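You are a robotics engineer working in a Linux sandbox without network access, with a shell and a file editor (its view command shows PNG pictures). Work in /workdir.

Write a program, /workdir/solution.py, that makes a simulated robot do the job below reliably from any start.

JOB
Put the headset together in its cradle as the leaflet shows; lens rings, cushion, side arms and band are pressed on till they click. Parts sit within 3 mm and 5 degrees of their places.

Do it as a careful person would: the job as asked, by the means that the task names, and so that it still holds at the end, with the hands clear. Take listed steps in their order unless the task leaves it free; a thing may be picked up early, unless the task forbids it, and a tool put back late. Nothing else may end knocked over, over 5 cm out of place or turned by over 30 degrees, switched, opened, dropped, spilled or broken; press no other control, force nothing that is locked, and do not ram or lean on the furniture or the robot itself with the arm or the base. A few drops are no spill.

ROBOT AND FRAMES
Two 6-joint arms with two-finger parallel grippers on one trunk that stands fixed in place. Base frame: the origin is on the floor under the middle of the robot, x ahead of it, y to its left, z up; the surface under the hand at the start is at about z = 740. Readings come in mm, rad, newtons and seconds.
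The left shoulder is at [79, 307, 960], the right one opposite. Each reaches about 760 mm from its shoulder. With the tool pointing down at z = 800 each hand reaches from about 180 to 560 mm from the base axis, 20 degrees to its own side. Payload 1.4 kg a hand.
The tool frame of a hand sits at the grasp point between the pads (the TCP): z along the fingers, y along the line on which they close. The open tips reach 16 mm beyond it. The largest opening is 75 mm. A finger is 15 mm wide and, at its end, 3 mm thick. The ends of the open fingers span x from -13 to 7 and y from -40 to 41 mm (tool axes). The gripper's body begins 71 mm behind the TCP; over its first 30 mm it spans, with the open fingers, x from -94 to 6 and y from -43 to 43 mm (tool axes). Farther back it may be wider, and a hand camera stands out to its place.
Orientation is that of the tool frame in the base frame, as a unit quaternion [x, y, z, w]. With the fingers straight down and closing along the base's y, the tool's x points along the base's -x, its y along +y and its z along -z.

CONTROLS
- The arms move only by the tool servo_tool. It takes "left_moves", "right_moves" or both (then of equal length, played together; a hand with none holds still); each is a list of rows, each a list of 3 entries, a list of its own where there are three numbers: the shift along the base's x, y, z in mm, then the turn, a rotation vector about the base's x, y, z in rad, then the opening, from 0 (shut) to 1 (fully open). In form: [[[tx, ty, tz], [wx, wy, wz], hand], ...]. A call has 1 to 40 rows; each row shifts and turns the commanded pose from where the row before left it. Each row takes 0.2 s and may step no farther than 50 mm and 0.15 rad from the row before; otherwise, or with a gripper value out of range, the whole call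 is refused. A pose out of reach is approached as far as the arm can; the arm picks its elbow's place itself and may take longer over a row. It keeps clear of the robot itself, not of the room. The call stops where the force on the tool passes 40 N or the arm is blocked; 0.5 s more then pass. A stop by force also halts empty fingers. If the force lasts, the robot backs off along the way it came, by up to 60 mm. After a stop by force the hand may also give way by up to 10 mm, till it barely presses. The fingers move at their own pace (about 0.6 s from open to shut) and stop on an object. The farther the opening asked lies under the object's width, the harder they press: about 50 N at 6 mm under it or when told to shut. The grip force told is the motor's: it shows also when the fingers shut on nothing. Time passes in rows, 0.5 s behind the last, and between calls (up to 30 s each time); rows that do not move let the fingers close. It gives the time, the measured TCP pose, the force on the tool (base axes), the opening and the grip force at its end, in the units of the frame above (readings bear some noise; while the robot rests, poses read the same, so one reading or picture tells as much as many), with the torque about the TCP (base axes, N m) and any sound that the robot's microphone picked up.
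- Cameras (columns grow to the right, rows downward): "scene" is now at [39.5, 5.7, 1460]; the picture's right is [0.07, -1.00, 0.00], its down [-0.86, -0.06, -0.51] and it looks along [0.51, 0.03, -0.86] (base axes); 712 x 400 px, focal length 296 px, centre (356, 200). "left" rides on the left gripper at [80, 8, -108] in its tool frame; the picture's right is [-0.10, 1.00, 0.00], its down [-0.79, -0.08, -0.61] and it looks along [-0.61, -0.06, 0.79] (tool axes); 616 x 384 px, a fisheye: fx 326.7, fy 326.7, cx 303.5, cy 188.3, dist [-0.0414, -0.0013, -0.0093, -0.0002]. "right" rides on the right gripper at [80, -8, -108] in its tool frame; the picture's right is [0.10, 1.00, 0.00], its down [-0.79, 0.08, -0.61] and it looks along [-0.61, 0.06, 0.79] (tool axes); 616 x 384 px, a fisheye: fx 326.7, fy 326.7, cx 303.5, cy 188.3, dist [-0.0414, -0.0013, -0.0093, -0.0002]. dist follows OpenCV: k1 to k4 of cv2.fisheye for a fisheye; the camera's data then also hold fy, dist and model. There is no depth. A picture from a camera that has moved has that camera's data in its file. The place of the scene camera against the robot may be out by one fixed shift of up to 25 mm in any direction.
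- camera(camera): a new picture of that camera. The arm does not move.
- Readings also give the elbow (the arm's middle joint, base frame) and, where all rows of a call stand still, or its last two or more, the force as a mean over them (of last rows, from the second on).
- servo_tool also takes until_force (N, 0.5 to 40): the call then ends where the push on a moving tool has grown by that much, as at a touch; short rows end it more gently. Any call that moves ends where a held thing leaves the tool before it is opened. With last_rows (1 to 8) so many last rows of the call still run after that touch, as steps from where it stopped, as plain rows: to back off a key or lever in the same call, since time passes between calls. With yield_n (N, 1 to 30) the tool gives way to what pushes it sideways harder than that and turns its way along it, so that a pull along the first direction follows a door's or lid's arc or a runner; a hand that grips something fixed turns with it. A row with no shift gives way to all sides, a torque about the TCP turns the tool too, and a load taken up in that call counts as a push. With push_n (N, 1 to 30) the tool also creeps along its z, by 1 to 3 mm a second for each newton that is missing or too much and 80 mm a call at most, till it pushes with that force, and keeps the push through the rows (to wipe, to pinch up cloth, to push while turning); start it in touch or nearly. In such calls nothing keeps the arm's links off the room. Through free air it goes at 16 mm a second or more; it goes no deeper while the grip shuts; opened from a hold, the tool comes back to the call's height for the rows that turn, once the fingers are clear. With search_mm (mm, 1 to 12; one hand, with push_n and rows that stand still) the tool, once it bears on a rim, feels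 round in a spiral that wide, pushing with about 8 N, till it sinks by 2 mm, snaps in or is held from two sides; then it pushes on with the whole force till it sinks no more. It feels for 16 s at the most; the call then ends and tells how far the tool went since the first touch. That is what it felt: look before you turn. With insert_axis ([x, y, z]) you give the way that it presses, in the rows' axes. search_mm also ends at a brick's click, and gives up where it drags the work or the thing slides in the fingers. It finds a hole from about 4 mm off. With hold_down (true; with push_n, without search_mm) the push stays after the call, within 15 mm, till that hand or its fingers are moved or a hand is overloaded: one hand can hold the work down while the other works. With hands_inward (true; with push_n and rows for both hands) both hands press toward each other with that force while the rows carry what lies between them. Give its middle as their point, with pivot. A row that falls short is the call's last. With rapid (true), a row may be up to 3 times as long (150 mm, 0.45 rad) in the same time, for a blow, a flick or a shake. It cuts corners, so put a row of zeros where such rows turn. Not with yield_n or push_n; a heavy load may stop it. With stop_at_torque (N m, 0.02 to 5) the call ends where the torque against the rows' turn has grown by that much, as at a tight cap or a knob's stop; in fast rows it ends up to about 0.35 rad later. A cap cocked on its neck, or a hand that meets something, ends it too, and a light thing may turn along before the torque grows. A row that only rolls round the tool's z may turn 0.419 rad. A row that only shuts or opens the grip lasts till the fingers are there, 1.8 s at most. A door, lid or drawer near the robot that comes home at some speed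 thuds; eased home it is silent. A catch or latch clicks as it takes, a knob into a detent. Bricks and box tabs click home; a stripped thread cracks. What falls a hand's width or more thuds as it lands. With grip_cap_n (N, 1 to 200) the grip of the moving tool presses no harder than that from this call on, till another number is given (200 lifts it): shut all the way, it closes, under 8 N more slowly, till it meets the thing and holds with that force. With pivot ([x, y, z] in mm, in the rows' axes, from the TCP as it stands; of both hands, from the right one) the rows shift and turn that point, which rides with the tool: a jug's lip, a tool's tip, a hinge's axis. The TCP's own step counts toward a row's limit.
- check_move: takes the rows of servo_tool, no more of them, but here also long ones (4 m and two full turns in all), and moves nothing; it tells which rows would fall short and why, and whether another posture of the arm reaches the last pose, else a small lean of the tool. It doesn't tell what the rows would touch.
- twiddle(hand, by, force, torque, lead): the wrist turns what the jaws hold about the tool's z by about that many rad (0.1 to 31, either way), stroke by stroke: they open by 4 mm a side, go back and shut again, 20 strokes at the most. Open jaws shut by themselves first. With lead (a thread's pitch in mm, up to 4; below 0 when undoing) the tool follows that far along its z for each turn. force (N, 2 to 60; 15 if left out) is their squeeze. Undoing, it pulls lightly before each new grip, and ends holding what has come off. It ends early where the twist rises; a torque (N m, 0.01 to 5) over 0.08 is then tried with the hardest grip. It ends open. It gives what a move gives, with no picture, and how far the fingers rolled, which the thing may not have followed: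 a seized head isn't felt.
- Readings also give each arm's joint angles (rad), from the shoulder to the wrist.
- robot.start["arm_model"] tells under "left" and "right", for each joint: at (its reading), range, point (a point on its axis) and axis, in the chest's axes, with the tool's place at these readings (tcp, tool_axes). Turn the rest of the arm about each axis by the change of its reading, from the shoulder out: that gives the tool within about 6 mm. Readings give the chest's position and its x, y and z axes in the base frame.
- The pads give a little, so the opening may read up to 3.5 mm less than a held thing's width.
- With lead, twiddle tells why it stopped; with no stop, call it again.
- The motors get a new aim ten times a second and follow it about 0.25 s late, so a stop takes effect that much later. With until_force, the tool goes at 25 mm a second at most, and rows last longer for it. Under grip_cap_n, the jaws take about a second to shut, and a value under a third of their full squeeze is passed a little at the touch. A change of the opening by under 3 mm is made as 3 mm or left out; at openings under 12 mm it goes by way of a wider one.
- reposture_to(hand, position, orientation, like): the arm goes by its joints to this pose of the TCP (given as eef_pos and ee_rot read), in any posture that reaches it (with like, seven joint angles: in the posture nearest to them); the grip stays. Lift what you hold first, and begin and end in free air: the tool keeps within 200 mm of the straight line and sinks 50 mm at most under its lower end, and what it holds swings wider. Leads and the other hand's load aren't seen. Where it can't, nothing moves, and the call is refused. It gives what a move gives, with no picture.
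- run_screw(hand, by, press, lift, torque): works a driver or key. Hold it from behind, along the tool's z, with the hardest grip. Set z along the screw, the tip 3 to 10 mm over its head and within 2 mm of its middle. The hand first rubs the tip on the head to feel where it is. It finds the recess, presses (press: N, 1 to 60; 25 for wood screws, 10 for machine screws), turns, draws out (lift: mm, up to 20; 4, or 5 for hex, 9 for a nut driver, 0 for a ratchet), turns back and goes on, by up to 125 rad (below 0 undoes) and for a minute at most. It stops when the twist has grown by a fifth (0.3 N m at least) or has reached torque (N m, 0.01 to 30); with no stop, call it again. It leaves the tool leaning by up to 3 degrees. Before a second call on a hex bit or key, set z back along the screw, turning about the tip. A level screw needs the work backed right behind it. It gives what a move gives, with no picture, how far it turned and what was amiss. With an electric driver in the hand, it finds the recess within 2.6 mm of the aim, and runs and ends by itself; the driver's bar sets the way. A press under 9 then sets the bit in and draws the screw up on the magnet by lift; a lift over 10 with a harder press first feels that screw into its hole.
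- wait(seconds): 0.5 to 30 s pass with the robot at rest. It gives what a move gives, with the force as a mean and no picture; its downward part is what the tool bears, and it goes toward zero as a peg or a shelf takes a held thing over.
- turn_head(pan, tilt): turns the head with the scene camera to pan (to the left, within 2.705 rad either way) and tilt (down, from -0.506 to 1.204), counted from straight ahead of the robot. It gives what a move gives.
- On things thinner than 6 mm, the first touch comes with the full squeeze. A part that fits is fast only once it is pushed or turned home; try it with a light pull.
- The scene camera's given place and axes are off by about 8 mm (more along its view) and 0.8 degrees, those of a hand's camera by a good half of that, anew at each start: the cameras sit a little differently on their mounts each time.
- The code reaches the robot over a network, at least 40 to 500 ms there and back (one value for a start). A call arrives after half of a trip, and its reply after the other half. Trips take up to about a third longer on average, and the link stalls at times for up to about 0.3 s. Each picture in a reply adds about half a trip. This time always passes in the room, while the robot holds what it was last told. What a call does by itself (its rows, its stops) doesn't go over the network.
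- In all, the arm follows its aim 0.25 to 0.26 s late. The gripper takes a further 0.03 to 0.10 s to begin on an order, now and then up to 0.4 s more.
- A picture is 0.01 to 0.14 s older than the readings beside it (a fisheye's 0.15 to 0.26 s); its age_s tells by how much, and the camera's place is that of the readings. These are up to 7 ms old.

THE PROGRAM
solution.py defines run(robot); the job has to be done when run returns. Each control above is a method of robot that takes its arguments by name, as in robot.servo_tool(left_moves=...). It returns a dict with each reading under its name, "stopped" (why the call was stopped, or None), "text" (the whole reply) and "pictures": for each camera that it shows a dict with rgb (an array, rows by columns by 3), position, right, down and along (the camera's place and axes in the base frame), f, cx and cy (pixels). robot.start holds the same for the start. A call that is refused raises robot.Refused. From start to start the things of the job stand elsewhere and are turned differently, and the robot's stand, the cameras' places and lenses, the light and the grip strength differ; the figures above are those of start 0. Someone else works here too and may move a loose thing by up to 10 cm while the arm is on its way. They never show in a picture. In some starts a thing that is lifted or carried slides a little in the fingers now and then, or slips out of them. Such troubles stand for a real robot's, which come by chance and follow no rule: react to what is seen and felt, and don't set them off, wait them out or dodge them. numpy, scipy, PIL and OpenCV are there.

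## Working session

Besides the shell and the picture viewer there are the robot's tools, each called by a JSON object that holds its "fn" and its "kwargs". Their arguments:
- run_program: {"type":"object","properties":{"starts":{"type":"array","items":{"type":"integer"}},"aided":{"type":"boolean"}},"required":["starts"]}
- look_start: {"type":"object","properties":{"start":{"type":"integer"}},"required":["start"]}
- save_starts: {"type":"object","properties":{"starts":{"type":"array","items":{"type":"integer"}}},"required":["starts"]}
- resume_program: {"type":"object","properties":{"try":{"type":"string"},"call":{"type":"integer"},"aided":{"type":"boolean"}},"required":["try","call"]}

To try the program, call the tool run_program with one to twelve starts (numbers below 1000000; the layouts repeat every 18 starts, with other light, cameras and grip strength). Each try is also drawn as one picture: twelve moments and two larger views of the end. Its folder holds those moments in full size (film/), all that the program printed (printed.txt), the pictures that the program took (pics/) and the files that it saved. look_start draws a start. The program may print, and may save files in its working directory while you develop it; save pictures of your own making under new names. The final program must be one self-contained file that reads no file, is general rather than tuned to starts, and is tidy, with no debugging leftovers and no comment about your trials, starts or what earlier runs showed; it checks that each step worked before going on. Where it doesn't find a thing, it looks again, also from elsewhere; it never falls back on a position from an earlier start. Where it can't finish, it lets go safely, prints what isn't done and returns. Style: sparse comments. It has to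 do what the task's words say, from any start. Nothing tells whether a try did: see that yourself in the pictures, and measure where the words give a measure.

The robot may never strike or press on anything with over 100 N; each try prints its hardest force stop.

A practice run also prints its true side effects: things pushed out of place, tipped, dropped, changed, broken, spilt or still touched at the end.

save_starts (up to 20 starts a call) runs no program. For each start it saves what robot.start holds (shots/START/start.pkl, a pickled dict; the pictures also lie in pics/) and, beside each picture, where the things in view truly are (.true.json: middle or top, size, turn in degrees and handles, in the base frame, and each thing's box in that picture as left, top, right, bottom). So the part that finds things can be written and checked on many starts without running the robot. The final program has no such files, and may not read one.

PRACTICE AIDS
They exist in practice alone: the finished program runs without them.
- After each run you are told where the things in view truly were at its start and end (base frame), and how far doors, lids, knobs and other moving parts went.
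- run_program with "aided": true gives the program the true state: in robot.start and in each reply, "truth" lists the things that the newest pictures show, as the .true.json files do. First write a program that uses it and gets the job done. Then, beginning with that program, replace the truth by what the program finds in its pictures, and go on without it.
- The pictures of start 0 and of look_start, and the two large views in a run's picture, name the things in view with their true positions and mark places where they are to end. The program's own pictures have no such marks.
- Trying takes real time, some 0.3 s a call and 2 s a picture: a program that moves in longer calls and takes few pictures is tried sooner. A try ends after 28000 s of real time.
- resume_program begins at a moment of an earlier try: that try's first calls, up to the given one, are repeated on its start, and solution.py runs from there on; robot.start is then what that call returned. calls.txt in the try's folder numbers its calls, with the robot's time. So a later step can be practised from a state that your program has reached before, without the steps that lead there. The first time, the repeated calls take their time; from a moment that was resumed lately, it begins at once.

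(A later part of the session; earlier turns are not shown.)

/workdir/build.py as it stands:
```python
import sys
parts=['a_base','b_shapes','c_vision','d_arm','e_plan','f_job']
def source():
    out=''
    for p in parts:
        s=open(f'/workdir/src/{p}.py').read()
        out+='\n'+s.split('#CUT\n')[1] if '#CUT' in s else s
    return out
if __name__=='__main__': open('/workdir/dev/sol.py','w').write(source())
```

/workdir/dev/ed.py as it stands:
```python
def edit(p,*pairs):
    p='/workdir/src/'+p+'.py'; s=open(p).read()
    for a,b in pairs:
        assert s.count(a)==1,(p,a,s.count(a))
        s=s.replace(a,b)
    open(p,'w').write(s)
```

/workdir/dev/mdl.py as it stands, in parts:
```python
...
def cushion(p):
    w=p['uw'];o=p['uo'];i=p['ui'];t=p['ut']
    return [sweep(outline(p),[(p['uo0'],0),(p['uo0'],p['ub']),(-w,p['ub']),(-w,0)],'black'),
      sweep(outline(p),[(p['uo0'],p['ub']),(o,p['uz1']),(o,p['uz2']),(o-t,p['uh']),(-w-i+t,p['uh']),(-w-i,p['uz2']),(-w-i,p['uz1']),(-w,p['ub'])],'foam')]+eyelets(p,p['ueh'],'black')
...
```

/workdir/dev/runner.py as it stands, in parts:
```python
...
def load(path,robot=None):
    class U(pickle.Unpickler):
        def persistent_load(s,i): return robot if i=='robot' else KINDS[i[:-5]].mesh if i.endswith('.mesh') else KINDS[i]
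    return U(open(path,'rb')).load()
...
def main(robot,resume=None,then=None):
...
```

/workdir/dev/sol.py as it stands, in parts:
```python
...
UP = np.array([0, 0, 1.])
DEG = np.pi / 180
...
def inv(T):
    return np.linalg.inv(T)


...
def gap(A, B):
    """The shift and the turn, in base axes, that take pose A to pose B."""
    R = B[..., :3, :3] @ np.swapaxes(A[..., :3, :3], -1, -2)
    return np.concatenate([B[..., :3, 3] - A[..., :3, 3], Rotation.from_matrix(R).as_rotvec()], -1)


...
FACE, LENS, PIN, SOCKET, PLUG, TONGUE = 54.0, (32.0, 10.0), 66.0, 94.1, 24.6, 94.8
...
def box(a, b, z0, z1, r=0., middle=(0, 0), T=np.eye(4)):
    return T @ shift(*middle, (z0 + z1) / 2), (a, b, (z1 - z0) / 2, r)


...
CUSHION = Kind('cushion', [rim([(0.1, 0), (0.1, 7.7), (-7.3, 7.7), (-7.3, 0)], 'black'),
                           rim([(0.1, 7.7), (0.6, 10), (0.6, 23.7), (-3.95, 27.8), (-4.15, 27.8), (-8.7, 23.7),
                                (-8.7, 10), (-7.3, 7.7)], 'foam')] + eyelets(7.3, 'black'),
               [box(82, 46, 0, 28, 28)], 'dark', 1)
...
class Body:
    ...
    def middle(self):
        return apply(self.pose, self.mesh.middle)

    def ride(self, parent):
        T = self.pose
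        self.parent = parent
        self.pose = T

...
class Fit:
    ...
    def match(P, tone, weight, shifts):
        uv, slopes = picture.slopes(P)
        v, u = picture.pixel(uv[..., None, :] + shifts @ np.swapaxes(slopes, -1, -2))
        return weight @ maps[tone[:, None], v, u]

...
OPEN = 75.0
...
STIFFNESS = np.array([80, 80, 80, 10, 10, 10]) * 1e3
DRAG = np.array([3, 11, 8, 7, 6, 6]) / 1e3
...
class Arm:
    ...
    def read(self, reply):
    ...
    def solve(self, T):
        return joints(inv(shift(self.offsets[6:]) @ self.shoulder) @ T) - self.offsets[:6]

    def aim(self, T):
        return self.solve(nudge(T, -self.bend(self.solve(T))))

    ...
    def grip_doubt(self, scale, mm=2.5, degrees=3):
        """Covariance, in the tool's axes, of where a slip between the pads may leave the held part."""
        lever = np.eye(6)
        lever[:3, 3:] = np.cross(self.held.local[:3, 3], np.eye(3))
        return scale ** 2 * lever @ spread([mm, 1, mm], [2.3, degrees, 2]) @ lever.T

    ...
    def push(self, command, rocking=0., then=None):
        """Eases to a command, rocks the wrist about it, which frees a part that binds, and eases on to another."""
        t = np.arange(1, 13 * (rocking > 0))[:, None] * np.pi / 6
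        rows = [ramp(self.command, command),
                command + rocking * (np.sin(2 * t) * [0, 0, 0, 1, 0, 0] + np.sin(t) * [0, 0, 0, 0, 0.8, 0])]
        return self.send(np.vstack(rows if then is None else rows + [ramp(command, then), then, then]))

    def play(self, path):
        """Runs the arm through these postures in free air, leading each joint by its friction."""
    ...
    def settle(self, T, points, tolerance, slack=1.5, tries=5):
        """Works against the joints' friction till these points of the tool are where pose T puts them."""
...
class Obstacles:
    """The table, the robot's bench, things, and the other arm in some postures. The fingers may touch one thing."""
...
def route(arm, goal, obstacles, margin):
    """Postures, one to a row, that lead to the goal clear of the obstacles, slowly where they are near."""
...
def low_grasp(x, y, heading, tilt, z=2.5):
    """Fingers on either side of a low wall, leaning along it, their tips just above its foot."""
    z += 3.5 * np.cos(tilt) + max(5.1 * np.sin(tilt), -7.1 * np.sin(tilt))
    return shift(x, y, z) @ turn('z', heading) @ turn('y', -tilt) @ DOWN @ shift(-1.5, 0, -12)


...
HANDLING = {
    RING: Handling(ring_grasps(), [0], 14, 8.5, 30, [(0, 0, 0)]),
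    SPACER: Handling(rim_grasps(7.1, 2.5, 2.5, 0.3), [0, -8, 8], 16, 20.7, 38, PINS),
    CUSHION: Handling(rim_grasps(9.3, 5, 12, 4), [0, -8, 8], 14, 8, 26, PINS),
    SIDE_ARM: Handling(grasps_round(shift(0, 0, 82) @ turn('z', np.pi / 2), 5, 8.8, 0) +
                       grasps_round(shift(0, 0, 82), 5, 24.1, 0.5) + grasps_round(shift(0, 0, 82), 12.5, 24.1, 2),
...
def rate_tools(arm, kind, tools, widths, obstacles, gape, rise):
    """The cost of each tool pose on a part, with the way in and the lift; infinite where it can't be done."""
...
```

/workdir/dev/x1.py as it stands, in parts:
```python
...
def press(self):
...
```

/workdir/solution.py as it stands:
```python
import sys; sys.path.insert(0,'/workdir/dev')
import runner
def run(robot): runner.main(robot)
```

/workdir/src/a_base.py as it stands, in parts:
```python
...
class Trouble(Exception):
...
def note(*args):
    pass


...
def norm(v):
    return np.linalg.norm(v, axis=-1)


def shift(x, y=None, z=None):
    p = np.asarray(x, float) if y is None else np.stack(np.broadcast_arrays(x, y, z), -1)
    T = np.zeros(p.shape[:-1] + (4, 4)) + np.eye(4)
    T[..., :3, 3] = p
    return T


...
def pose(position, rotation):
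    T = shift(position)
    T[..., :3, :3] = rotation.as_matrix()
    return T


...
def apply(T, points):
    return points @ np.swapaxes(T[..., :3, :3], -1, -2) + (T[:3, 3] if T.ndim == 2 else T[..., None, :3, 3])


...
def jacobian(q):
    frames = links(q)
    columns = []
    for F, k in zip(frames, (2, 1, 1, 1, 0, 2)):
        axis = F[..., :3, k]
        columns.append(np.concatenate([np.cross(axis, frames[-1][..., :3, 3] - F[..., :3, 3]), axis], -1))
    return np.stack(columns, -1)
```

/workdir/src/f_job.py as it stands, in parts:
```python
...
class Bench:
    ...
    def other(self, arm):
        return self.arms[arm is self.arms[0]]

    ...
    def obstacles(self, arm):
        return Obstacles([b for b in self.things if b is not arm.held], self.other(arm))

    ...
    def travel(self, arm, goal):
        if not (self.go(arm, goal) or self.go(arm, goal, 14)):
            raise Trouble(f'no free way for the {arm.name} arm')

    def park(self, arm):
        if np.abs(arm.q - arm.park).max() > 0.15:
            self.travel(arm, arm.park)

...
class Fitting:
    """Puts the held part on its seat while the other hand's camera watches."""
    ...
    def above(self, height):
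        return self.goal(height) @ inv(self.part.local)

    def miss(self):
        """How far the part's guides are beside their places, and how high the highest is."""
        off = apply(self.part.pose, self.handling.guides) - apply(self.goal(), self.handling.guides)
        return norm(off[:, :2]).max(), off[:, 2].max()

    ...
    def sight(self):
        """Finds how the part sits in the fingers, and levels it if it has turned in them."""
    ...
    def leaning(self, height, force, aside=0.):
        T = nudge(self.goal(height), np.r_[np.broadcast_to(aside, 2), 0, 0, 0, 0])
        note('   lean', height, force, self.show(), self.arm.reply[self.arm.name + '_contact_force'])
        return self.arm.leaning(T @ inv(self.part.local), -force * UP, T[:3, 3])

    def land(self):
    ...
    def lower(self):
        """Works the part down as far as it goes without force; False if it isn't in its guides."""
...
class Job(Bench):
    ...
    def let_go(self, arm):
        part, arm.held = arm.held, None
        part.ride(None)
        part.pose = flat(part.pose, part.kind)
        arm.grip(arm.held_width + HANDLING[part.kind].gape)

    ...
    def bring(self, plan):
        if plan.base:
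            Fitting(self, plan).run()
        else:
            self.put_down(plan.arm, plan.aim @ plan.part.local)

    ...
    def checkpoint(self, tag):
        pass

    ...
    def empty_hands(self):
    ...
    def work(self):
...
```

View /workdir/pics/s.png

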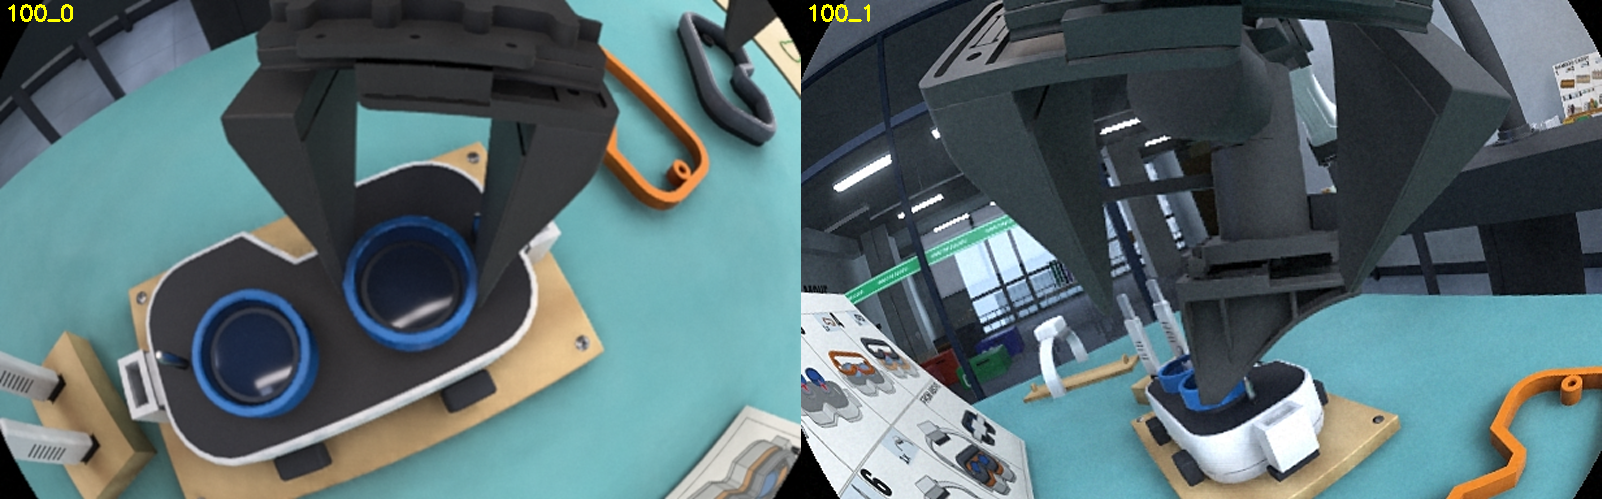

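```bash
cd /workdir && cat > /tmp/e1.py <<'E'
import sys; sys.path.insert(0,'dev'); from ed import edit
edit('d_arm',
("""def finger_points(width):
    z = np.array([15.5, 11, 6, 0, -7, -15, -25, -37, -49, -60])
""","""def finger_points(width):
    z = np.array([15.5, 12, 8.5, 5, 1.5, -2, -6, -10, -15, -25, -37, -49, -60])
"""),
("""    def line(self, T, step=8.):
""","""    def rezero(self):
        \"\"\"In free air the command is within friction of the posture, wherever an earlier stop has left it.\"\"\"
        self.command = self.q + np.clip(self.command - self.sag - self.q, -1.5 * DRAG, 1.5 * DRAG)
        self.sag = np.zeros(6)

    def line(self, T, step=8.):
"""),
("""    def grip(self, opening, rows=1, **options):
""","""    def lift(self, height):
        \"\"\"Raises the held part. One that binds in its guides is rocked out under a light, straight pull, or left.\"\"\"
        start, sag = self.tool.pose, self.sag
        self.line(shift(0, 0, height) @ start, 5)
        for _ in range(6):
            risen = self.tool.pose[2, 3] - start[2, 3]
            if risen > height - 11:
                return True
            note('   binds', risen, self.reply[self.name + '_contact_force'])
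            self.sag = sag
            self.push(self.leaning(shift(0, 0, max(risen, 0) + 8) @ start, 2 * UP, self.held.pose[:3, 3]), 0.025)
        self.push(self.aim(start) + sag)
        return False

    def grip(self, opening, rows=1, **options):
"""))
edit('e_plan',
("""            tips = (radii == 0) & (np.arange(len(radii)) % 10 < 5)
""","""            tips = np.r_[finger_points(0)[:, 2] > -8, np.zeros((radii > 0).sum(), bool)]
"""),
("for t in range(-25, 46, 5)]","for t in range(-10, 46, 5)]"),
("[0], 14, 23.9, 68,","[0], 14, 23.9, 73,"),
("""

def withdrawn(kind, T):""","""CUSHION_ENDS = np.array([low_grasp(x, 4, heading, t * DEG, 13)
                         for x in (-77, 77) for heading in (-np.pi / 2, np.pi / 2) for t in range(0, 61, 5)])


def withdrawn(kind, T):"""))
edit('b_shapes',("[box(2.5, 2.5, FACE, 75, 2.5, (x, 0))","[box(3, 3, FACE, 75.5, 3, (x, 0))"))
edit('f_job',
("""        path = route(arm, goal, self.obstacles(arm), margin)
        if path is not None and not arm.play(path):
            raise Trouble(f'the {arm.name} arm was stopped on its way')
        return path is not None
""","""        path = route(arm, goal, self.obstacles(arm), margin)
        if path is None:
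            return False
        arm.rezero()
        if not arm.play(path):
            raise Trouble(f'the {arm.name} arm was stopped on its way')
        return True
"""),
("""        arm.line(self.above(engage + 7), 5)
""","""        arm.settle(self.above(max(self.miss()[1], engage + 7)), guides, 4, 6, 3)
        arm.line(self.above(engage + 7), 5)
"""),
("""        for force in (21, 27, 33) if self.clicks else (3,):
""","""        for force in (3,) if not self.clicks else (21,) if self.part.kind is CUSHION else (21, 27, 33):
"""),
("""        arm.sounds = []
        for _ in range(8):
            self.land()
            if self.lower() or arm.sounds:
                break
            note('  -- again')
            arm.line(shift(0, 0, self.engage + 7 - self.miss()[1]) @ arm.tool.pose, 4)
        else:
            raise Trouble(f'the {part.kind.name} would not go on')
        self.press()
""","""        for _ in range(6):
            self.land()
            if self.lower() or arm.sounds or not arm.lift(self.engage + 7 - self.miss()[1]):
                return self.finish()
            note('  -- again')
        raise Trouble(f'the {part.kind.name} would not go on')

    def finish(self):
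        arm, part, bench = self.arm, self.part, self.bench
        self.press()
"""),
("""    def take(self, plan):
        arm, part, handling = plan.arm, plan.part, HANDLING[plan.part.kind]
        width, grip, tip = handling.widths[plan.grasp], inv(part.pose) @ plan.tool, np.array([[0, 0, 12.]])
        self.park(self.other(arm))
        arm.opening = min(width + handling.gape + 25 * abs(plan.skew), OPEN)
        self.travel(arm, arm.aim(withdrawn(part.kind, plan.tool)))
""","""    def pinch(self, arm, part, tool, width, opening):
        \"\"\"Shuts the fingers on a part, following it to where the hand's camera sees it.\"\"\"
        grip, tip = inv(part.pose) @ tool, np.array([[0, 0, 12.]])
        arm.opening, arm.sounds = min(opening, OPEN), []
        self.travel(arm, arm.aim(withdrawn(part.kind, tool)))
"""),
("""        opening = arm.opening
        if norm(gap""","""        if norm(gap"""),
("""            raise Trouble(f'the fingers missed the {part.kind.name}')
        part.ride(arm.tool)
""","""            raise Trouble(f'the fingers missed the {part.kind.name}')

    def take(self, plan):
        arm, part, handling = plan.arm, plan.part, HANDLING[plan.part.kind]
        width, grip = handling.widths[plan.grasp], inv(part.pose) @ plan.tool
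        self.park(self.other(arm))
        self.pinch(arm, part, plan.tool, width, width + handling.gape + 25 * abs(plan.skew))
        part.ride(arm.tool)
"""),
("""        arm.held_doubt = arm.grip_doubt(1)
        arm.line(shift(0, 0, 32) @ arm.tool.pose, 5)
""","""        arm.held_doubt = arm.grip_doubt(1)

    def press_ends(self, cushion, seat):
        \"\"\"Presses the cushion home with a hand at each end, which puts the push through its middle.\"\"\"
        poses = {}
        try:
            for arm in self.arms:
                tools = cushion.pose @ CUSHION_ENDS
                tools = tools[(tools[:, 1, 3] - cushion.pose[1, 3]) * arm.sign > 0]
                cost = rate_tools(arm, CUSHION, tools[None], np.full(len(tools), 9.3),
                                  Obstacles(self.things, touch=cushion), 14, 10)[0] + 3 * (1 + tools[:, 2, 2])
                note('  ends', arm.name, cost)
                if np.isinf(cost.min()):
                    raise Trouble('no way to press the cushion')
                if not poses:
                    self.park(self.other(arm))
                self.pinch(arm, cushion, tools[cost.argmin()], 9.3, 23)
                poses[arm] = arm.tool.pose
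            for force in (7, 12, 15, 18):
                for arm, T in poses.items():
                    arm.push(arm.leaning(T, -force * UP, apply(T, np.array([0, 0, 8.]))), 0.01 * (force > 7))
                    note('   ends', force, gap(T, arm.tool.pose) / [1, 1, 1, DEG, DEG, DEG], arm.reply[arm.name + '_contact_force'])
                if any(arm.sounds for arm in poses):
                    break
        finally:
            for arm, T in poses.items():
                arm.push(arm.leaning(T, -0.5 * UP, T[:3, 3]))
            for arm, T in poses.items():
                arm.grip(19)
                arm.line(withdrawn(CUSHION, T), 6)
        sounds = [sound for arm in poses for sound in arm.sounds]
        if sounds.count('snap') <= sounds.count('pop'):
            raise Trouble('the cushion did not click')
        cushion.local = self.seats[cushion] = seat
"""),
("""        arm.line(shift(0, 0, 30) @ arm.tool.pose, 4)
""","""        if not arm.lift(30):
            raise Trouble(f'the {part.kind.name} is stuck')
"""),
("""        plan = self.plan(part, seat)
        if not plan.arm:
""","""        base, place = part.parent, part.local
        in_place = base is self.visor and norm(place[:3, 3] - seat[:3, 3]) < 5
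        if in_place and kind is CUSHION:
            return self.press_ends(part, seat)
        plan = self.plan(part, seat)
        if not plan.arm:
"""),
("""        self.x = plan
        self.checkpoint('held')
        self.bring(plan)
""","""        if in_place and plan.final:
            return Fitting(self, plan).finish()
        if not plan.arm.lift(32):
            self.let_go(plan.arm)
            part.parent, part.local = base, place
            raise Trouble(f'the {kind.name} is stuck')
        self.x = plan
        self.checkpoint('held')
        self.bring(plan)
"""),
("""        arm.push(arm.q + sag)
        self.let_go(arm)
        arm.line(withdrawn(part.kind, arm.tool.pose), 6)
""","""        arm.push(arm.q + sag)
        self.let_go(arm)
"""),
("""        arm.grip(arm.held_width + HANDLING[part.kind].gape)
""","""        arm.grip(arm.held_width + HANDLING[part.kind].gape)
        arm.line(withdrawn(part.kind, arm.tool.pose), 6)
"""),
("""                self.let_go(arm)
                arm.line(shift(0, 0, 40) @ arm.tool.pose)
""","""                self.let_go(arm)
"""))
E
python3 /tmp/e1.py && python3 build.py && cat dev/x1.py; ls runs/020_start14/ck runs/020_start13/ck
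```

```text
import sys; sys.path.insert(0,'/workdir/dev')
import runner; from runner import *
def press(self):
    arm=self.arm
    def cmd(force,dx=0,dy=0):
        T=self.goal(0); return arm.leaning(T@inv(self.part.local),-force*UP,apply(self.base.pose@self.seat,np.array([dx,dy,0.])))
    def line():
        F=np.array(arm.reply[arm.name+'_contact_force']); M=np.array(arm.reply[arm.name+'_wrist_torque'])*1000
        R=self.goal()[:3,:3]; Mc=M+np.cross(arm.tool.pose[:3,3]-self.goal()[:3,3],F); F,Mc=R.T@F,R.T@Mc
        return F,np.array([-Mc[1],Mc[0]])/max(F[2],1)
    for force,dx,dy in [(12,0,0),(12,0,20),(12,0,-20),(12,20,0),(12,-20,0)]:
        arm.push(cmd(force,dx,dy),0.015); a=line(); r=self.show(); was=self.part.local
        pics=[self.bench.picture(x) for x in self.watchers]
        self.bench.study(pics,self.watchers,{self.part:spread(1.5,1.5)},loaded=arm); note('X',force,dx,dy,*a,'read',r,'seen',self.show()); self.part.local=was; arm.read(arm.reply)
        arm.push(cmd(0.5))
    for force,dx,dy in [(21,0,-15),(21,15,0),(21,-15,0),(21,0,15),(21,0,30),(21,15,15),(21,-15,15)]:
        arm.push(cmd(force,dx,dy),0.015,cmd(0.5)); note('X',force,dx,dy,self.show(),arm.sounds)
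        if arm.sounds: break
Fitting.press=press
def run(robot): runner.main(robot,'/workdir/runs/020_start14/ck/121.pkl',lambda job: job.bring(job.x))
runs/020_start13/ck:
022.pkl
033.pkl
054.pkl
065.pkl
080.pkl
091.pkl
112.pkl
126.pkl
133.pkl
142.pkl
164.pkl
176.pkl
195.pkl
209.pkl
233.pkl
245.pkl
269.pkl
282.pkl
303.pkl
313.pkl
330.pkl
342.pkl
396.pkl
409.pkl
436.pkl
449.pkl
473.pkl
488.pkl
499.pkl
663.pkl
678.pkl

runs/020_start14/ck:
022.pkl
031.pkl
046.pkl
059.pkl
074.pkl
086.pkl
108.pkl
121.pkl
140.pkl
151.pkl
175.pkl
189.pkl
210.pkl
222.pkl
244.pkl
258.pkl
276.pkl
289.pkl
337.pkl
338.pkl
352.pkl
378.pkl
381.pkl
383.pkl
385.pkl
387.pkl
391.pkl
395.pkl
```

```bash
cd /workdir && cat > /tmp/e1.py <<'E'
import sys; sys.path.insert(0,'dev'); from ed import edit
edit('f_job',
("""        arm.settle(self.above(max(self.miss()[1], engage + 7)), guides, 4, 6, 3)
""",""),
("""        self.sight()
        for _ in range(6):
            self.land()
""","""        self.sight()
        arm.settle(self.above(self.handling.hover), apply(part.local, self.handling.guides), 4, 6, 3)
        for _ in range(6):
            self.land()
"""))
E
python3 /tmp/e1.py && python3 build.py && cat > dev/mkres.py <<'E'
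import sys
run,call=sys.argv[1],int(sys.argv[2])
open('/workdir/solution.py','w').write(f'''import sys; sys.path.insert(0,'/workdir/dev')
import runner; from runner import *
def then(job):
    if any(a.held for a in job.arms):
        try: job.bring(job.x)
        except Trouble as t: note('TROUBLE',t); job.empty_hands()
    job.work()
def run(robot): runner.main(robot,'/workdir/runs/{run}/ck/{call:03d}.pkl',then)
''')
E
python3 dev/mkres.py 020_start14 121
```

```text
(no output)
```

{"fn": "resume_program", "kwargs": {"try": "020_start14", "call": 121}}

```text
start 14: the program ran to its end; ended at 848 s after 317 calls; force stops 0; side effects: none; picture: runs/022_start14/film.png
truly, at the start (base frame, mm): spacer frame middle [546.0, 252.0, 746.0], turned -11.0 degrees; lens ring middle [470.0, 95.0, 747.0], turned -167.0 degrees; side arm middle [450.0, -196.0, 807.0], turned -12.0 degrees; lens ring middle [433.0, -47.0, 747.0], turned 174.0 degrees; side arm middle [494.0, -205.0, 807.0], turned -12.0 degrees; face cushion middle [467.0, 446.0, 754.0], turned -117.0 degrees; battery band middle [682.0, -401.0, 798.0], turned 108.0 degrees; slotted block middle [472.0, -200.0, 752.0], turned -12.0 degrees
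truly, at the end (base frame, mm): spacer frame middle [599.0, 70.0, 800.0], turned -90.0 degrees; lens ring middle [609.0, 38.0, 802.0], turned 178.0 degrees; side arm middle [600.0, 164.0, 832.0], turned 89.0 degrees; lens ring middle [609.0, 102.0, 802.0], turned 175.0 degrees; side arm middle [599.0, -24.0, 832.0], turned -92.0 degrees; face cushion middle [599.0, 70.0, 820.0], turned -90.0 degrees; battery band middle [599.0, 70.0, 919.0], turned 90.0 degrees
the side arm would not go on
The headset is together.
```

```bash
cd /workdir && python3 dev/sm.py 022; W=200 ./nv 022_start14 120 'find|lifted|checkpoint|study|hunt|settle' | head -150
```

```text
14: <142 the cushion did not click> END145 END153 END163 END164 END165 s END166 |175 siL27 a a !b a a !b a a <298 the side arm would not go on> a |360 siR26 s |394 siL25 s |408 baR55 s END438
[122] lookouts 28 [6 19 4 1] [-2.3 -1.7 -1.4 -1.4]
[123] watching [227.1 63.6 100.7]
[125] seen [2.7 5.4 24.9 0.2 0.2 7 ] 0.82/402 0.86/297 blur 0.51 [-0.3 3.9 -0.4 -3.9 -0.3 -5.6]
[129] seen [-1.4 -1.3 15.8 -0 0 0.1] 0.83/404 0.88/392 blur 0.51 [-0.2 0.1 0.2 0.1 -0.1 -0 ]
[133] before [-0.3 -1.7 12.8 -0 -0 0.1]
[137] seen [-0 -0.2 1.3 -0.2 -0.2 -0.2] 0.68/405 0.78/447 blur 0.50 [-0.1 -0.2 -0.1 0.2 -0.2 0.1]
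[137] lean 0 21 [-0 -0.2 1.3 -0.2 -0.2 -0.2] [-4.4, 0.4, -0.2]
[137] lean 0 0.50 [-0 -0.2 1.3 -0.2 -0.2 -0.2] [-4.4, 0.4, -0.2]
[139] opened [-0.2 -1.2 2.1 -0.4 0.1 0.1]
[142] after [-0 -0.1 1.1 -0.1 -0.2 -0.2] 0.77 952
[142] TROUBLE the cushion did not click
[145] ends left [inf inf inf inf inf inf inf inf inf inf inf inf inf inf inf inf inf inf inf 3.8 2.4 2.2 2.2 2.3 2.5 2.6]
[149] close 0.76 494.20
[152] at grasp [-1 -0.7 -1.4 -0.1 0 0 ] [2.1, -0.3, 1.0]
[153] width 9 9.30 [-0.8 -0.2 -2.1 0 0 0.1]
[153] ends right [inf inf inf inf inf inf inf inf inf inf inf inf inf inf inf inf inf inf inf inf inf 3.8 2.8 2.7 2.7 2.8]
[156] close 0.65 353.42
[161] at grasp [-0.3 0.8 -0.3 -0.1 -0.1 -0.1] [2.1, 1.4, -0.8]
[162] width 9 9.30 [1.1 -1.2 0.1 -0.4 -0.4 -0.3]
[163] ends 7 [-0.2 1.3 -0.5 0.1 0.1 0 ] [1.6, 0.0, 6.6]
[164] ends 7 [-0.7 -0.6 -2.5 0.1 0.5 0.1] [1.7, 1.7, 5.7]
[165] ends 12 [-2.8 1.9 -3.7 0.2 0.8 0.1] [-0.4, 0.7, 11.3]
[166] heard snap
[166] ends 12 [-2.8 -1 -7.4 -0 1 0.3] [-1.7, -0.8, 11.2]
[175] refound slotted block [0.2 -1.1 3.4]
[175] side arm left 4.06 27 0 direct
[178] close 0.89 112.28
[181] at grasp [0.6 -0.8 -0.6 -0.2 0.3 0.2] [3.6, -1.9, -0.4]
[182] width 8.10 8.80 [0.5 -0.6 -0.9 -0.1 0.3 0.2]
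[184] lookouts 18 [5 2 3 1] [7.7 8.3 8.3 9.4]
[185] watching [275.5 3.8 188.9]
[187] seen [-0.9 -1.5 76.5 0.7 0.7 -0.5] 0.30/80 0.90/100 blur 2.46 [-2.4 1 0.7 -0 0.4 1 ]
[188] watching [287.3 0.8 264.9]
[190] seen [-0.7 -2.7 77 0.3 0.6 -0.7] 0.19/80 0.91/102 blur 1.91 [-0.3 -1 0.2 0.3 0 -0.4]
[191] watching [278.4 -71.4 266.3]
[193] seen [-0.6 -3.3 77 -0.5 0.9 -1.3] 0.51/77 0.82/100 blur 1.28 [-0.1 -0.8 0.5 1 0.4 -0.5]
[197] seen [-0.8 3.3 28 0.8 -0.1 0.5] 0.53/70 0.91/57 blur 3.35 [-0.5 0.9 0.2 -0.2 -0.2 0.5]
[198] watching [209.4 -193.3 271.4]
[200] seen [-1.4 1.6 29.1 0.2 0.4 1.5] 0.56/74 0.87/73 blur 1.30 [0.5 -0.7 -0.8 -0.8 0.5 -0.9]
[203] before [0.2 -0.5 29.6 -0 -0.1 -0.2]
[207] seen [-0.8 0.2 16.7 0.4 -0.2 -0.5] 0.50/76 0.82/44 blur 1.32 [0.4 0.5 -0.3 -0.1 0.3 0.3]
[207] lean 9.73 2 [-0.8 0.2 16.7 0.4 -0.2 -0.5] [-0.3, 0.4, 0.5]
[208] lean 0.27 2 [-2.1 1.1 7.2 0.4 0.7 -0.2] [-0.1, 0.9, 1.5]
[211] seen [-0.1 -0.3 1.5 0.2 -0.1 0.2] 0.59/66 0.62/34 blur 1.46 [-0.2 0.1 0.4 -0.6 -0.3 -0.2]
[212] -- again
[215] seen [-1 -0.7 28.1 0.1 -0.1 -0.1] 0.49/77 0.73/62 blur 1.24 [-0.1 -0.1 0.3 -0 -0.2 -0.1]
[216] watching [315.6 -82.7 213.8]
[218] seen [-1 -0.1 27.9 0.2 -0.1 0.3] 0.49/77 0.83/53 blur 1.29 [-0.1 0.1 0.2 -0.3 -0 -0.1]
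[220] before [0.6 -0.1 29.3 -0 -0.1 0.1]
[224] seen [0.4 0.4 20.1 -0 -0.6 0.9] 0.49/78 0.92/48 blur 3.47 [0 0.3 -1.1 -0.4 0.4 -0 ]
[225] -- again
[228] seen [1.4 -1.9 29.3 0.2 -0.6 0 ] 0.56/75 0.85/52 blur 3.50 [-0.6 0.3 2.1 -0.3 -0.7 0.1]
[229] watching [286.1 -72.5 143.2]
[231] seen [1.3 -1 29.8 0.7 -0.4 0.6] 0.34/75 0.89/42 blur 3.27 [0.2 0.9 -0.6 -0.6 0.2 0.4]
[232] watching [322 0.8 215.5]
[234] seen [0.5 -1.9 29.7 0.1 -0.2 0.4] 0.51/77 0.70/54 blur 1.20 [0.6 -1 -0.5 0.4 0.2 -0.6]
[235] watching [283.4 -155.3 216.2]
[237] seen [3.6 -1.7 30.2 0 -1.4 1.1] 0.70/39 0.76/51 blur 1.40 [-0.7 0 2.1 -0.7 -1.2 -0.3]
[241] before [-0.3 -0.2 28.7 -0 0.1 -0.1]
[245] seen [0.6 0.3 22.1 -0.3 -0.5 0.7] 0.66/42 0.86/47 blur 1.54 [0.7 0.3 -2.5 -1.3 1.2 -0.5]
[245] lean 15.15 2 [0.6 0.3 22.1 -0.3 -0.5 0.7] [-0.4, 0.0, 0.7]
[248] seen [1.2 0.4 21.5 -0.5 -1.7 0 ] 0.72/63 0.85/46 blur 1.39 [-0.2 0 0 0.5 -0.5 0.3]
[248] lean 14.72 6 [1.2 0.4 21.5 -0.5 -1.7 0 ] [-1.3, 0.6, 3.2]
[251] seen [1.2 0.2 21.1 -0.6 -1.4 0.5] 0.61/46 0.91/45 blur 1.17 [0.2 -0.1 -0.2 -0 0.2 -0.1]
[251] lean 14.27 10 [1.2 0.2 21.1 -0.6 -1.4 0.5] [-2.8, 1.3, 6.1]
[252] !! left [] stopped in row 15 (left hand): the arm was blocked; the commanded pose is now the measured one 8.10
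[254] seen [5.1 -1.2 27 -1.6 -1.9 1.8] 0.67/48 0.86/44 blur 1.54 [0.9 0.5 -2.4 -1.6 0.8 -0.5]
[255] -- again
[260] seen [-0.4 -0.6 28.1 0.3 0.5 -0.1] 0.70/46 0.86/49 blur 1.22 [-0.5 0.3 1.3 -0.2 0 0.1]
[260] before [-0.4 -0.6 28.1 0.3 0.5 -0.1]
[264] seen [4.2 -1.6 23.9 -0.6 -1.5 0.3] 0.65/47 0.88/46 blur 1.26 [-0 0.1 0.2 -0.9 -0.1 -0.4]
[265] -- again
[270] seen [1.2 1.6 31.1 -0.1 -0.5 -2.9] 0.82/58 0.82/57 blur 0.99 [-0.4 -0.7 1 2.9 -0.5 1 ]
[271] before [-0.7 0.6 27.4 0.1 0.3 0.1]
[275] seen [2.2 0.7 21.3 -0.1 -1 0.9] 0.63/46 0.80/47 blur 1.09 [0 0 0.1 -0.6 -0.1 -0.3]
[275] lean 14.44 2 [2.2 0.7 21.3 -0.1 -1 0.9] [-4.0, 0.7, 3.3]
[278] seen [1.3 0.2 21.4 -0.5 -1.6 -0.3] 0.72/53 0.85/46 blur 1.12 [-0 -0.1 -0.6 0.5 0 0.2]
[278] lean 14.64 6 [1.3 0.2 21.4 -0.5 -1.6 -0.3] [1.5, -0.1, 3.2]
[279] lean 11.50 6 [-1.7 0.6 18.4 0.2 -0.5 0.5] [-0.8, -0.7, 7.4]
[282] seen [2.4 0.4 21 0.1 -1 0.8] 0.62/46 0.82/46 blur 1.05 [0.1 0.1 0.2 -0.2 -0.1 -0 ]
[282] lean 14.16 10 [2.4 0.4 21 0.1 -1 0.8] [-8.9, 1.4, 10.9]
[283] !! left [] stopped in row 15 (left hand): the arm was blocked; the commanded pose is now the measured one 8.10
[285] seen [1.1 0.3 20.7 -0.7 -1.3 0.6] 0.65/53 0.81/44 blur 1.45 [0.3 -0.2 -1.1 0.5 0.4 0.1]
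[286] -- again
[289] seen [0.5 -1.8 33.2 -0.1 0.1 -0.3] 0.71/47 0.85/52 blur 1.14 [0.2 0.1 -0.4 0.1 0.5 0.1]
[293] before [1.3 -1 29.9 0.1 -0.3 -0.2]
[297] seen [3.8 -1 22.6 -0.4 -2.2 0 ] 0.64/47 0.83/46 blur 1.11 [-0.7 -0.1 1.6 -0.1 -1.2 -0.2]
[298] -- again
[298] TROUBLE the side arm would not go on
[301] lookouts 21 [1 4 17 8] [6.8 7.2 7.3 7.3]
[302] watching [281.3 -64.1 271.7]
[304] seen [-2.4 -1.3 76.8 -0.1 0.9 -1.1] 0.63/48 0.91/104 blur 1.20 [0.5 -0.1 -0.8 0.9 0.9 0.3]
[309] seen [-0.7 3.3 27.7 0.2 0.3 0.2] 0.60/41 0.88/61 blur 1.29 [-0 -0.1 0.6 0 0 0.1]
[313] before [0.6 -0.5 29.2 0.1 -0.4 -0 ]
[317] seen [4.6 -4.4 24.2 -0.7 -1.5 -0.5] 0.59/51 0.84/54 blur 1.33 [0.1 -0.7 -0.6 0.6 0.1 -0.2]
[318] -- again
[321] seen [2.1 0 31.8 0.2 -0.4 0.7] 0.38/72 0.88/77 blur 1.16 [-0.2 0.4 -0.1 -0.5 0 0 ]
[322] watching [285.8 3 266.5]
[324] seen [2.2 0.6 32.1 0.4 -0.6 1.6] 0.67/43 0.89/83 blur 1.01 [-0 0.6 0 -1 -0.2 -0.1]
[325] before [0.2 -0.5 28.8 -0.1 0.3 -0.4]
[329] seen [0.6 0.4 21 -0.1 -0.5 0.2] 0.64/46 0.89/60 blur 1.07 [0.3 -0 -0.7 0.1 0.2 0 ]
[329] lean 14.12 2 [0.6 0.4 21 -0.1 -0.5 0.2] [-2.1, 1.8, 0.8]
[332] seen [0.9 0.2 20.7 0 -0.8 0.3] 0.66/46 0.94/59 blur 1.04 [0.1 -0 -0.3 0.3 0 0.2]
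[332] lean 13.85 6 [0.9 0.2 20.7 0 -0.8 0.3] [-4.1, 0.8, 3.6]
[333] lean 6.82 6 [-4 1.8 13.8 -0.2 0.1 0.8] [1.0, -0.6, 4.7]
[334] lean 0.53 6 [-3 2.5 7.5 0 0.4 0.7] [1.7, -1.4, 5.5]
[337] seen [0.3 0.1 3 0 -0.3 -0.4] 0.73/42 0.84/45 blur 1.23 [-0 -0 0.2 -0.3 -0.2 -0.1]
[337] lean 0 6 [0.3 0.1 3 0 -0.3 -0.4] [-0.3, -0.4, 5.7]
[340] seen [0.6 -0.1 2.7 -0.1 -0.3 -1.2] 0.75/42 0.86/56 blur 1.23 [0 -0.1 -0.2 0.1 0.1 -0 ]
[340] lean 0 3 [0.6 -0.1 2.7 -0.1 -0.3 -1.2] [-2.0, -1.0, 6.2]
[340] lean 0 0.50 [0.6 -0.1 2.7 -0.1 -0.3 -1.2] [-2.0, -1.0, 6.2]
[342] opened [-0.8 0.3 1.4 -0.1 -0.1 0.1]
[345] after [0.5 -0.8 1.5 -0.1 -0.2 -1.2] 0.91 102
[348] refound slotted block [-1.2 -1.6 -1.3]
[350] refound slotted block [0.4 0.8 -1.8]
[353] refound slotted block [0.4 0.1 0.7]
[358] refound slotted block [-4 0.1 0.2]
[360] refound slotted block [3.1 0.4 -3.9]
[360] side arm right 3.07 26 0 direct
[363] close 0.72 138.19
[366] at grasp [-0.2 -0.7 1.1 0.3 -0 -0.1] [-0.3, -1.0, 1.0]
[367] width 8.10 8.80 [-0.3 -0.3 -0.4 0.3 0 -0 ]
[369] lookouts 14 [0 8 6 1] [5.6 5.7 5.8 6.3]
[370] watching [285.1 78.5 139.3]
[372] seen [3.5 -2.9 72.6 -0.4 -0.8 0.3] 0.57/78 0.88/74 blur 1.14 [-0.3 -0.2 2.5 -0 -0.9 -0.3]
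[376] seen [-1.2 -1.6 29.4 -0.4 0.1 0.6] 0.76/61 0.94/36 blur 0.93 [0.2 0 -0.6 -0.6 0 -0.3]
[380] before [0.3 -0.2 26.8 0.1 0 -0 ]
[384] seen [0 -0.2 15.4 0.1 0.1 1 ] 0.76/58 0.97/30 blur 0.94 [0.3 0.3 -0.4 -0.7 0.3 -0.3]
[384] lean 8.43 2 [0 -0.2 15.4 0.1 0.1 1 ] [-0.2, -1.3, 0.9]
[385] lean 0 2 [-1 1.4 6.5 0.2 0.2 0.2] [3.2, 1.7, 1.3]
[388] seen [0.3 0.3 1.6 0.1 -0.1 0 ] 0.74/41 0.92/29 blur 1.09 [0.1 0.2 -0.2 -0.1 0.2 0.1]
[388] lean 0 21 [0.3 0.3 1.6 0.1 -0.1 0 ] [-3.3, -2.9, 2.1]
[388] lean 0 0.50 [0.3 0.3 1.6 0.1 -0.1 0 ] [-3.3, -2.9, 2.1]
[389] heard snap
[390] opened [0.2 1 1.3 0.2 -0.1 0.2]
[394] side arm left 3.26 25 0 direct
[397] close 0.84 70.90
[401] at grasp [-0.2 -0.3 0.7 0.3 0.2 -0.3] [0.4, -0.4, 2.2]
[402] width 8.10 8.80 [0 0.7 0.8 0.3 0.1 -0.1]
[402] lean 0 21 [0.3 0.3 1.5 0.1 0.1 -1.6] [0.1, -0.1, 2.1]
[402] lean 0 0.50 [0.3 0.3 1.5 0.1 0.1 -1.6] [0.1, -0.1, 2.1]
[403] heard snap
[404] opened [0.1 -0.3 0.1 -0.2 -0.1 0 ]
[408] refound band [7.6 0.1 -0 ]
[408] band right 6.90 55 0 direct
[411] close 0.82 156.47
[414] at grasp [-0.6 -0.2 1.3 -0.1 -0 0.1] [-4.1, 0.8, 3.8]
[415] width 38.40 39 [-0.5 -0.7 0.1 0.1 -0 0.1]
[416] binds 14.19 [1.5, -1.2, -3.5]
[418] lookouts 0 [] []
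```

```bash
cd /workdir && cat > dev/flex.py <<'E'
import sys,glob,pickle,re; sys.path.insert(0,'/workdir/dev')
import runner; from sol import *
np.set_printoptions(precision=2,suppress=True,linewidth=200)
rows=[]
for run in sorted(glob.glob('/workdir/runs/02[02]_*')+glob.glob('/workdir/runs/019_*')):
    notes=open(run+'/notes.txt').read().split('\n'); bad={}
    for l in notes:
        m=re.match(r'\[(\d+)\]\s+!! (\w+)',l)
        if m: bad.setdefault(m[2],int(m[1]))
        m=re.match(r'\[(\d+)\]\s+study \{.*\} \[([^\]]*)\]',l)
        if not m: continue
        n=int(m[1])
        try: b,name,a,k=runner.load(f'{run}/st/{n:03d}.pkl')
        except Exception as e: continue
        arm=k.get('loaded')
        if arm is None or arm.name in bad: continue
        c=np.array(m[2].split(),float)*[1,1,1,DEG,DEG,DEG]
        tau=STIFFNESS*(arm.command-arm.sag-arm.q)
        F=np.r_[arm.reply[arm.name+'_contact_force'],np.array(arm.reply[arm.name+'_wrist_torque'])*1000]
        rows.append((run[-14:]+arm.name[0],n,arm.held.kind.name,jacobian(arm.q),tau,c,F))
pickle.dump(rows,open('/workdir/dev/flex.pkl','wb')); print(len(rows))
E
python3 dev/flex.py; cat > dev/flexfit.py <<'E'
import pickle,numpy as np
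np.set_printoptions(precision=2,suppress=True,linewidth=200)
R=pickle.load(open('/workdir/dev/flex.pkl','rb')); K=np.array([80,80,80,10,10,10])*1e3
W=np.array([1,1,1,200,200,200.])
def fit(rows,tag):
    X=np.array([r[3]*(-r[4]/K) for r in rows])*W[:,None]; y=np.array([r[5] for r in rows])*W
    w=np.ones(y.shape)
    for _ in range(6):
        A=(X*w[...,None]).reshape(-1,6); H=A.T@X.reshape(-1,6)+1e-1*np.eye(6); c=np.linalg.solve(H,A.T@y.ravel()); e=y-X@c; w=1/(1+(e/2)**2)
    print(tag,len(rows),'flex/servo',c,'+-',np.sqrt(np.diag(np.linalg.inv(H))),'rms',y.std(0),e.std(0))
big=[r for r in R if abs(r[6][2])>3]
fit(R,'all'); fit(big,'big')
for k in sorted(set(r[0] for r in big)):
    rows=[r for r in big if r[0]==k]
    if len(rows)>3: fit(rows,k)
E
python3 dev/flexfit.py
```

```text
244
all 244 flex/servo [-0.44  0.04  0.02  0.05  0.14  0.17] +- [0.07 0.01 0.02 0.01 0.01 0.06] rms [0.71 0.86 0.91 0.57 0.74 0.59] [0.57 0.77 0.67 0.51 0.51 0.52]
big 39 flex/servo [-0.28  0.05  0.02  0.05  0.16  0.24] +- [0.12 0.01 0.04 0.02 0.01 0.08] rms [0.89 1.01 1.26 0.39 1.04 0.65] [0.5  0.88 0.7  0.39 0.42 0.4 ]
uns/019_start6l 5 flex/servo [-0.69  0.11 -0.16  0.15 -0.35  0.15] +- [0.61 0.06 0.23 0.11 0.37 0.3 ] rms [0.37 0.34 0.34 0.17 0.41 0.26] [0.24 0.32 0.56 0.18 0.4  0.2 ]
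uns/020_start0r 21 flex/servo [-0.12  0.04  0.05 -0.    0.18  0.21] +- [0.15 0.02 0.07 0.05 0.02 0.11] rms [0.85 0.75 1.23 0.3  0.77 0.44] [0.43 0.6  0.66 0.27 0.31 0.36]
```

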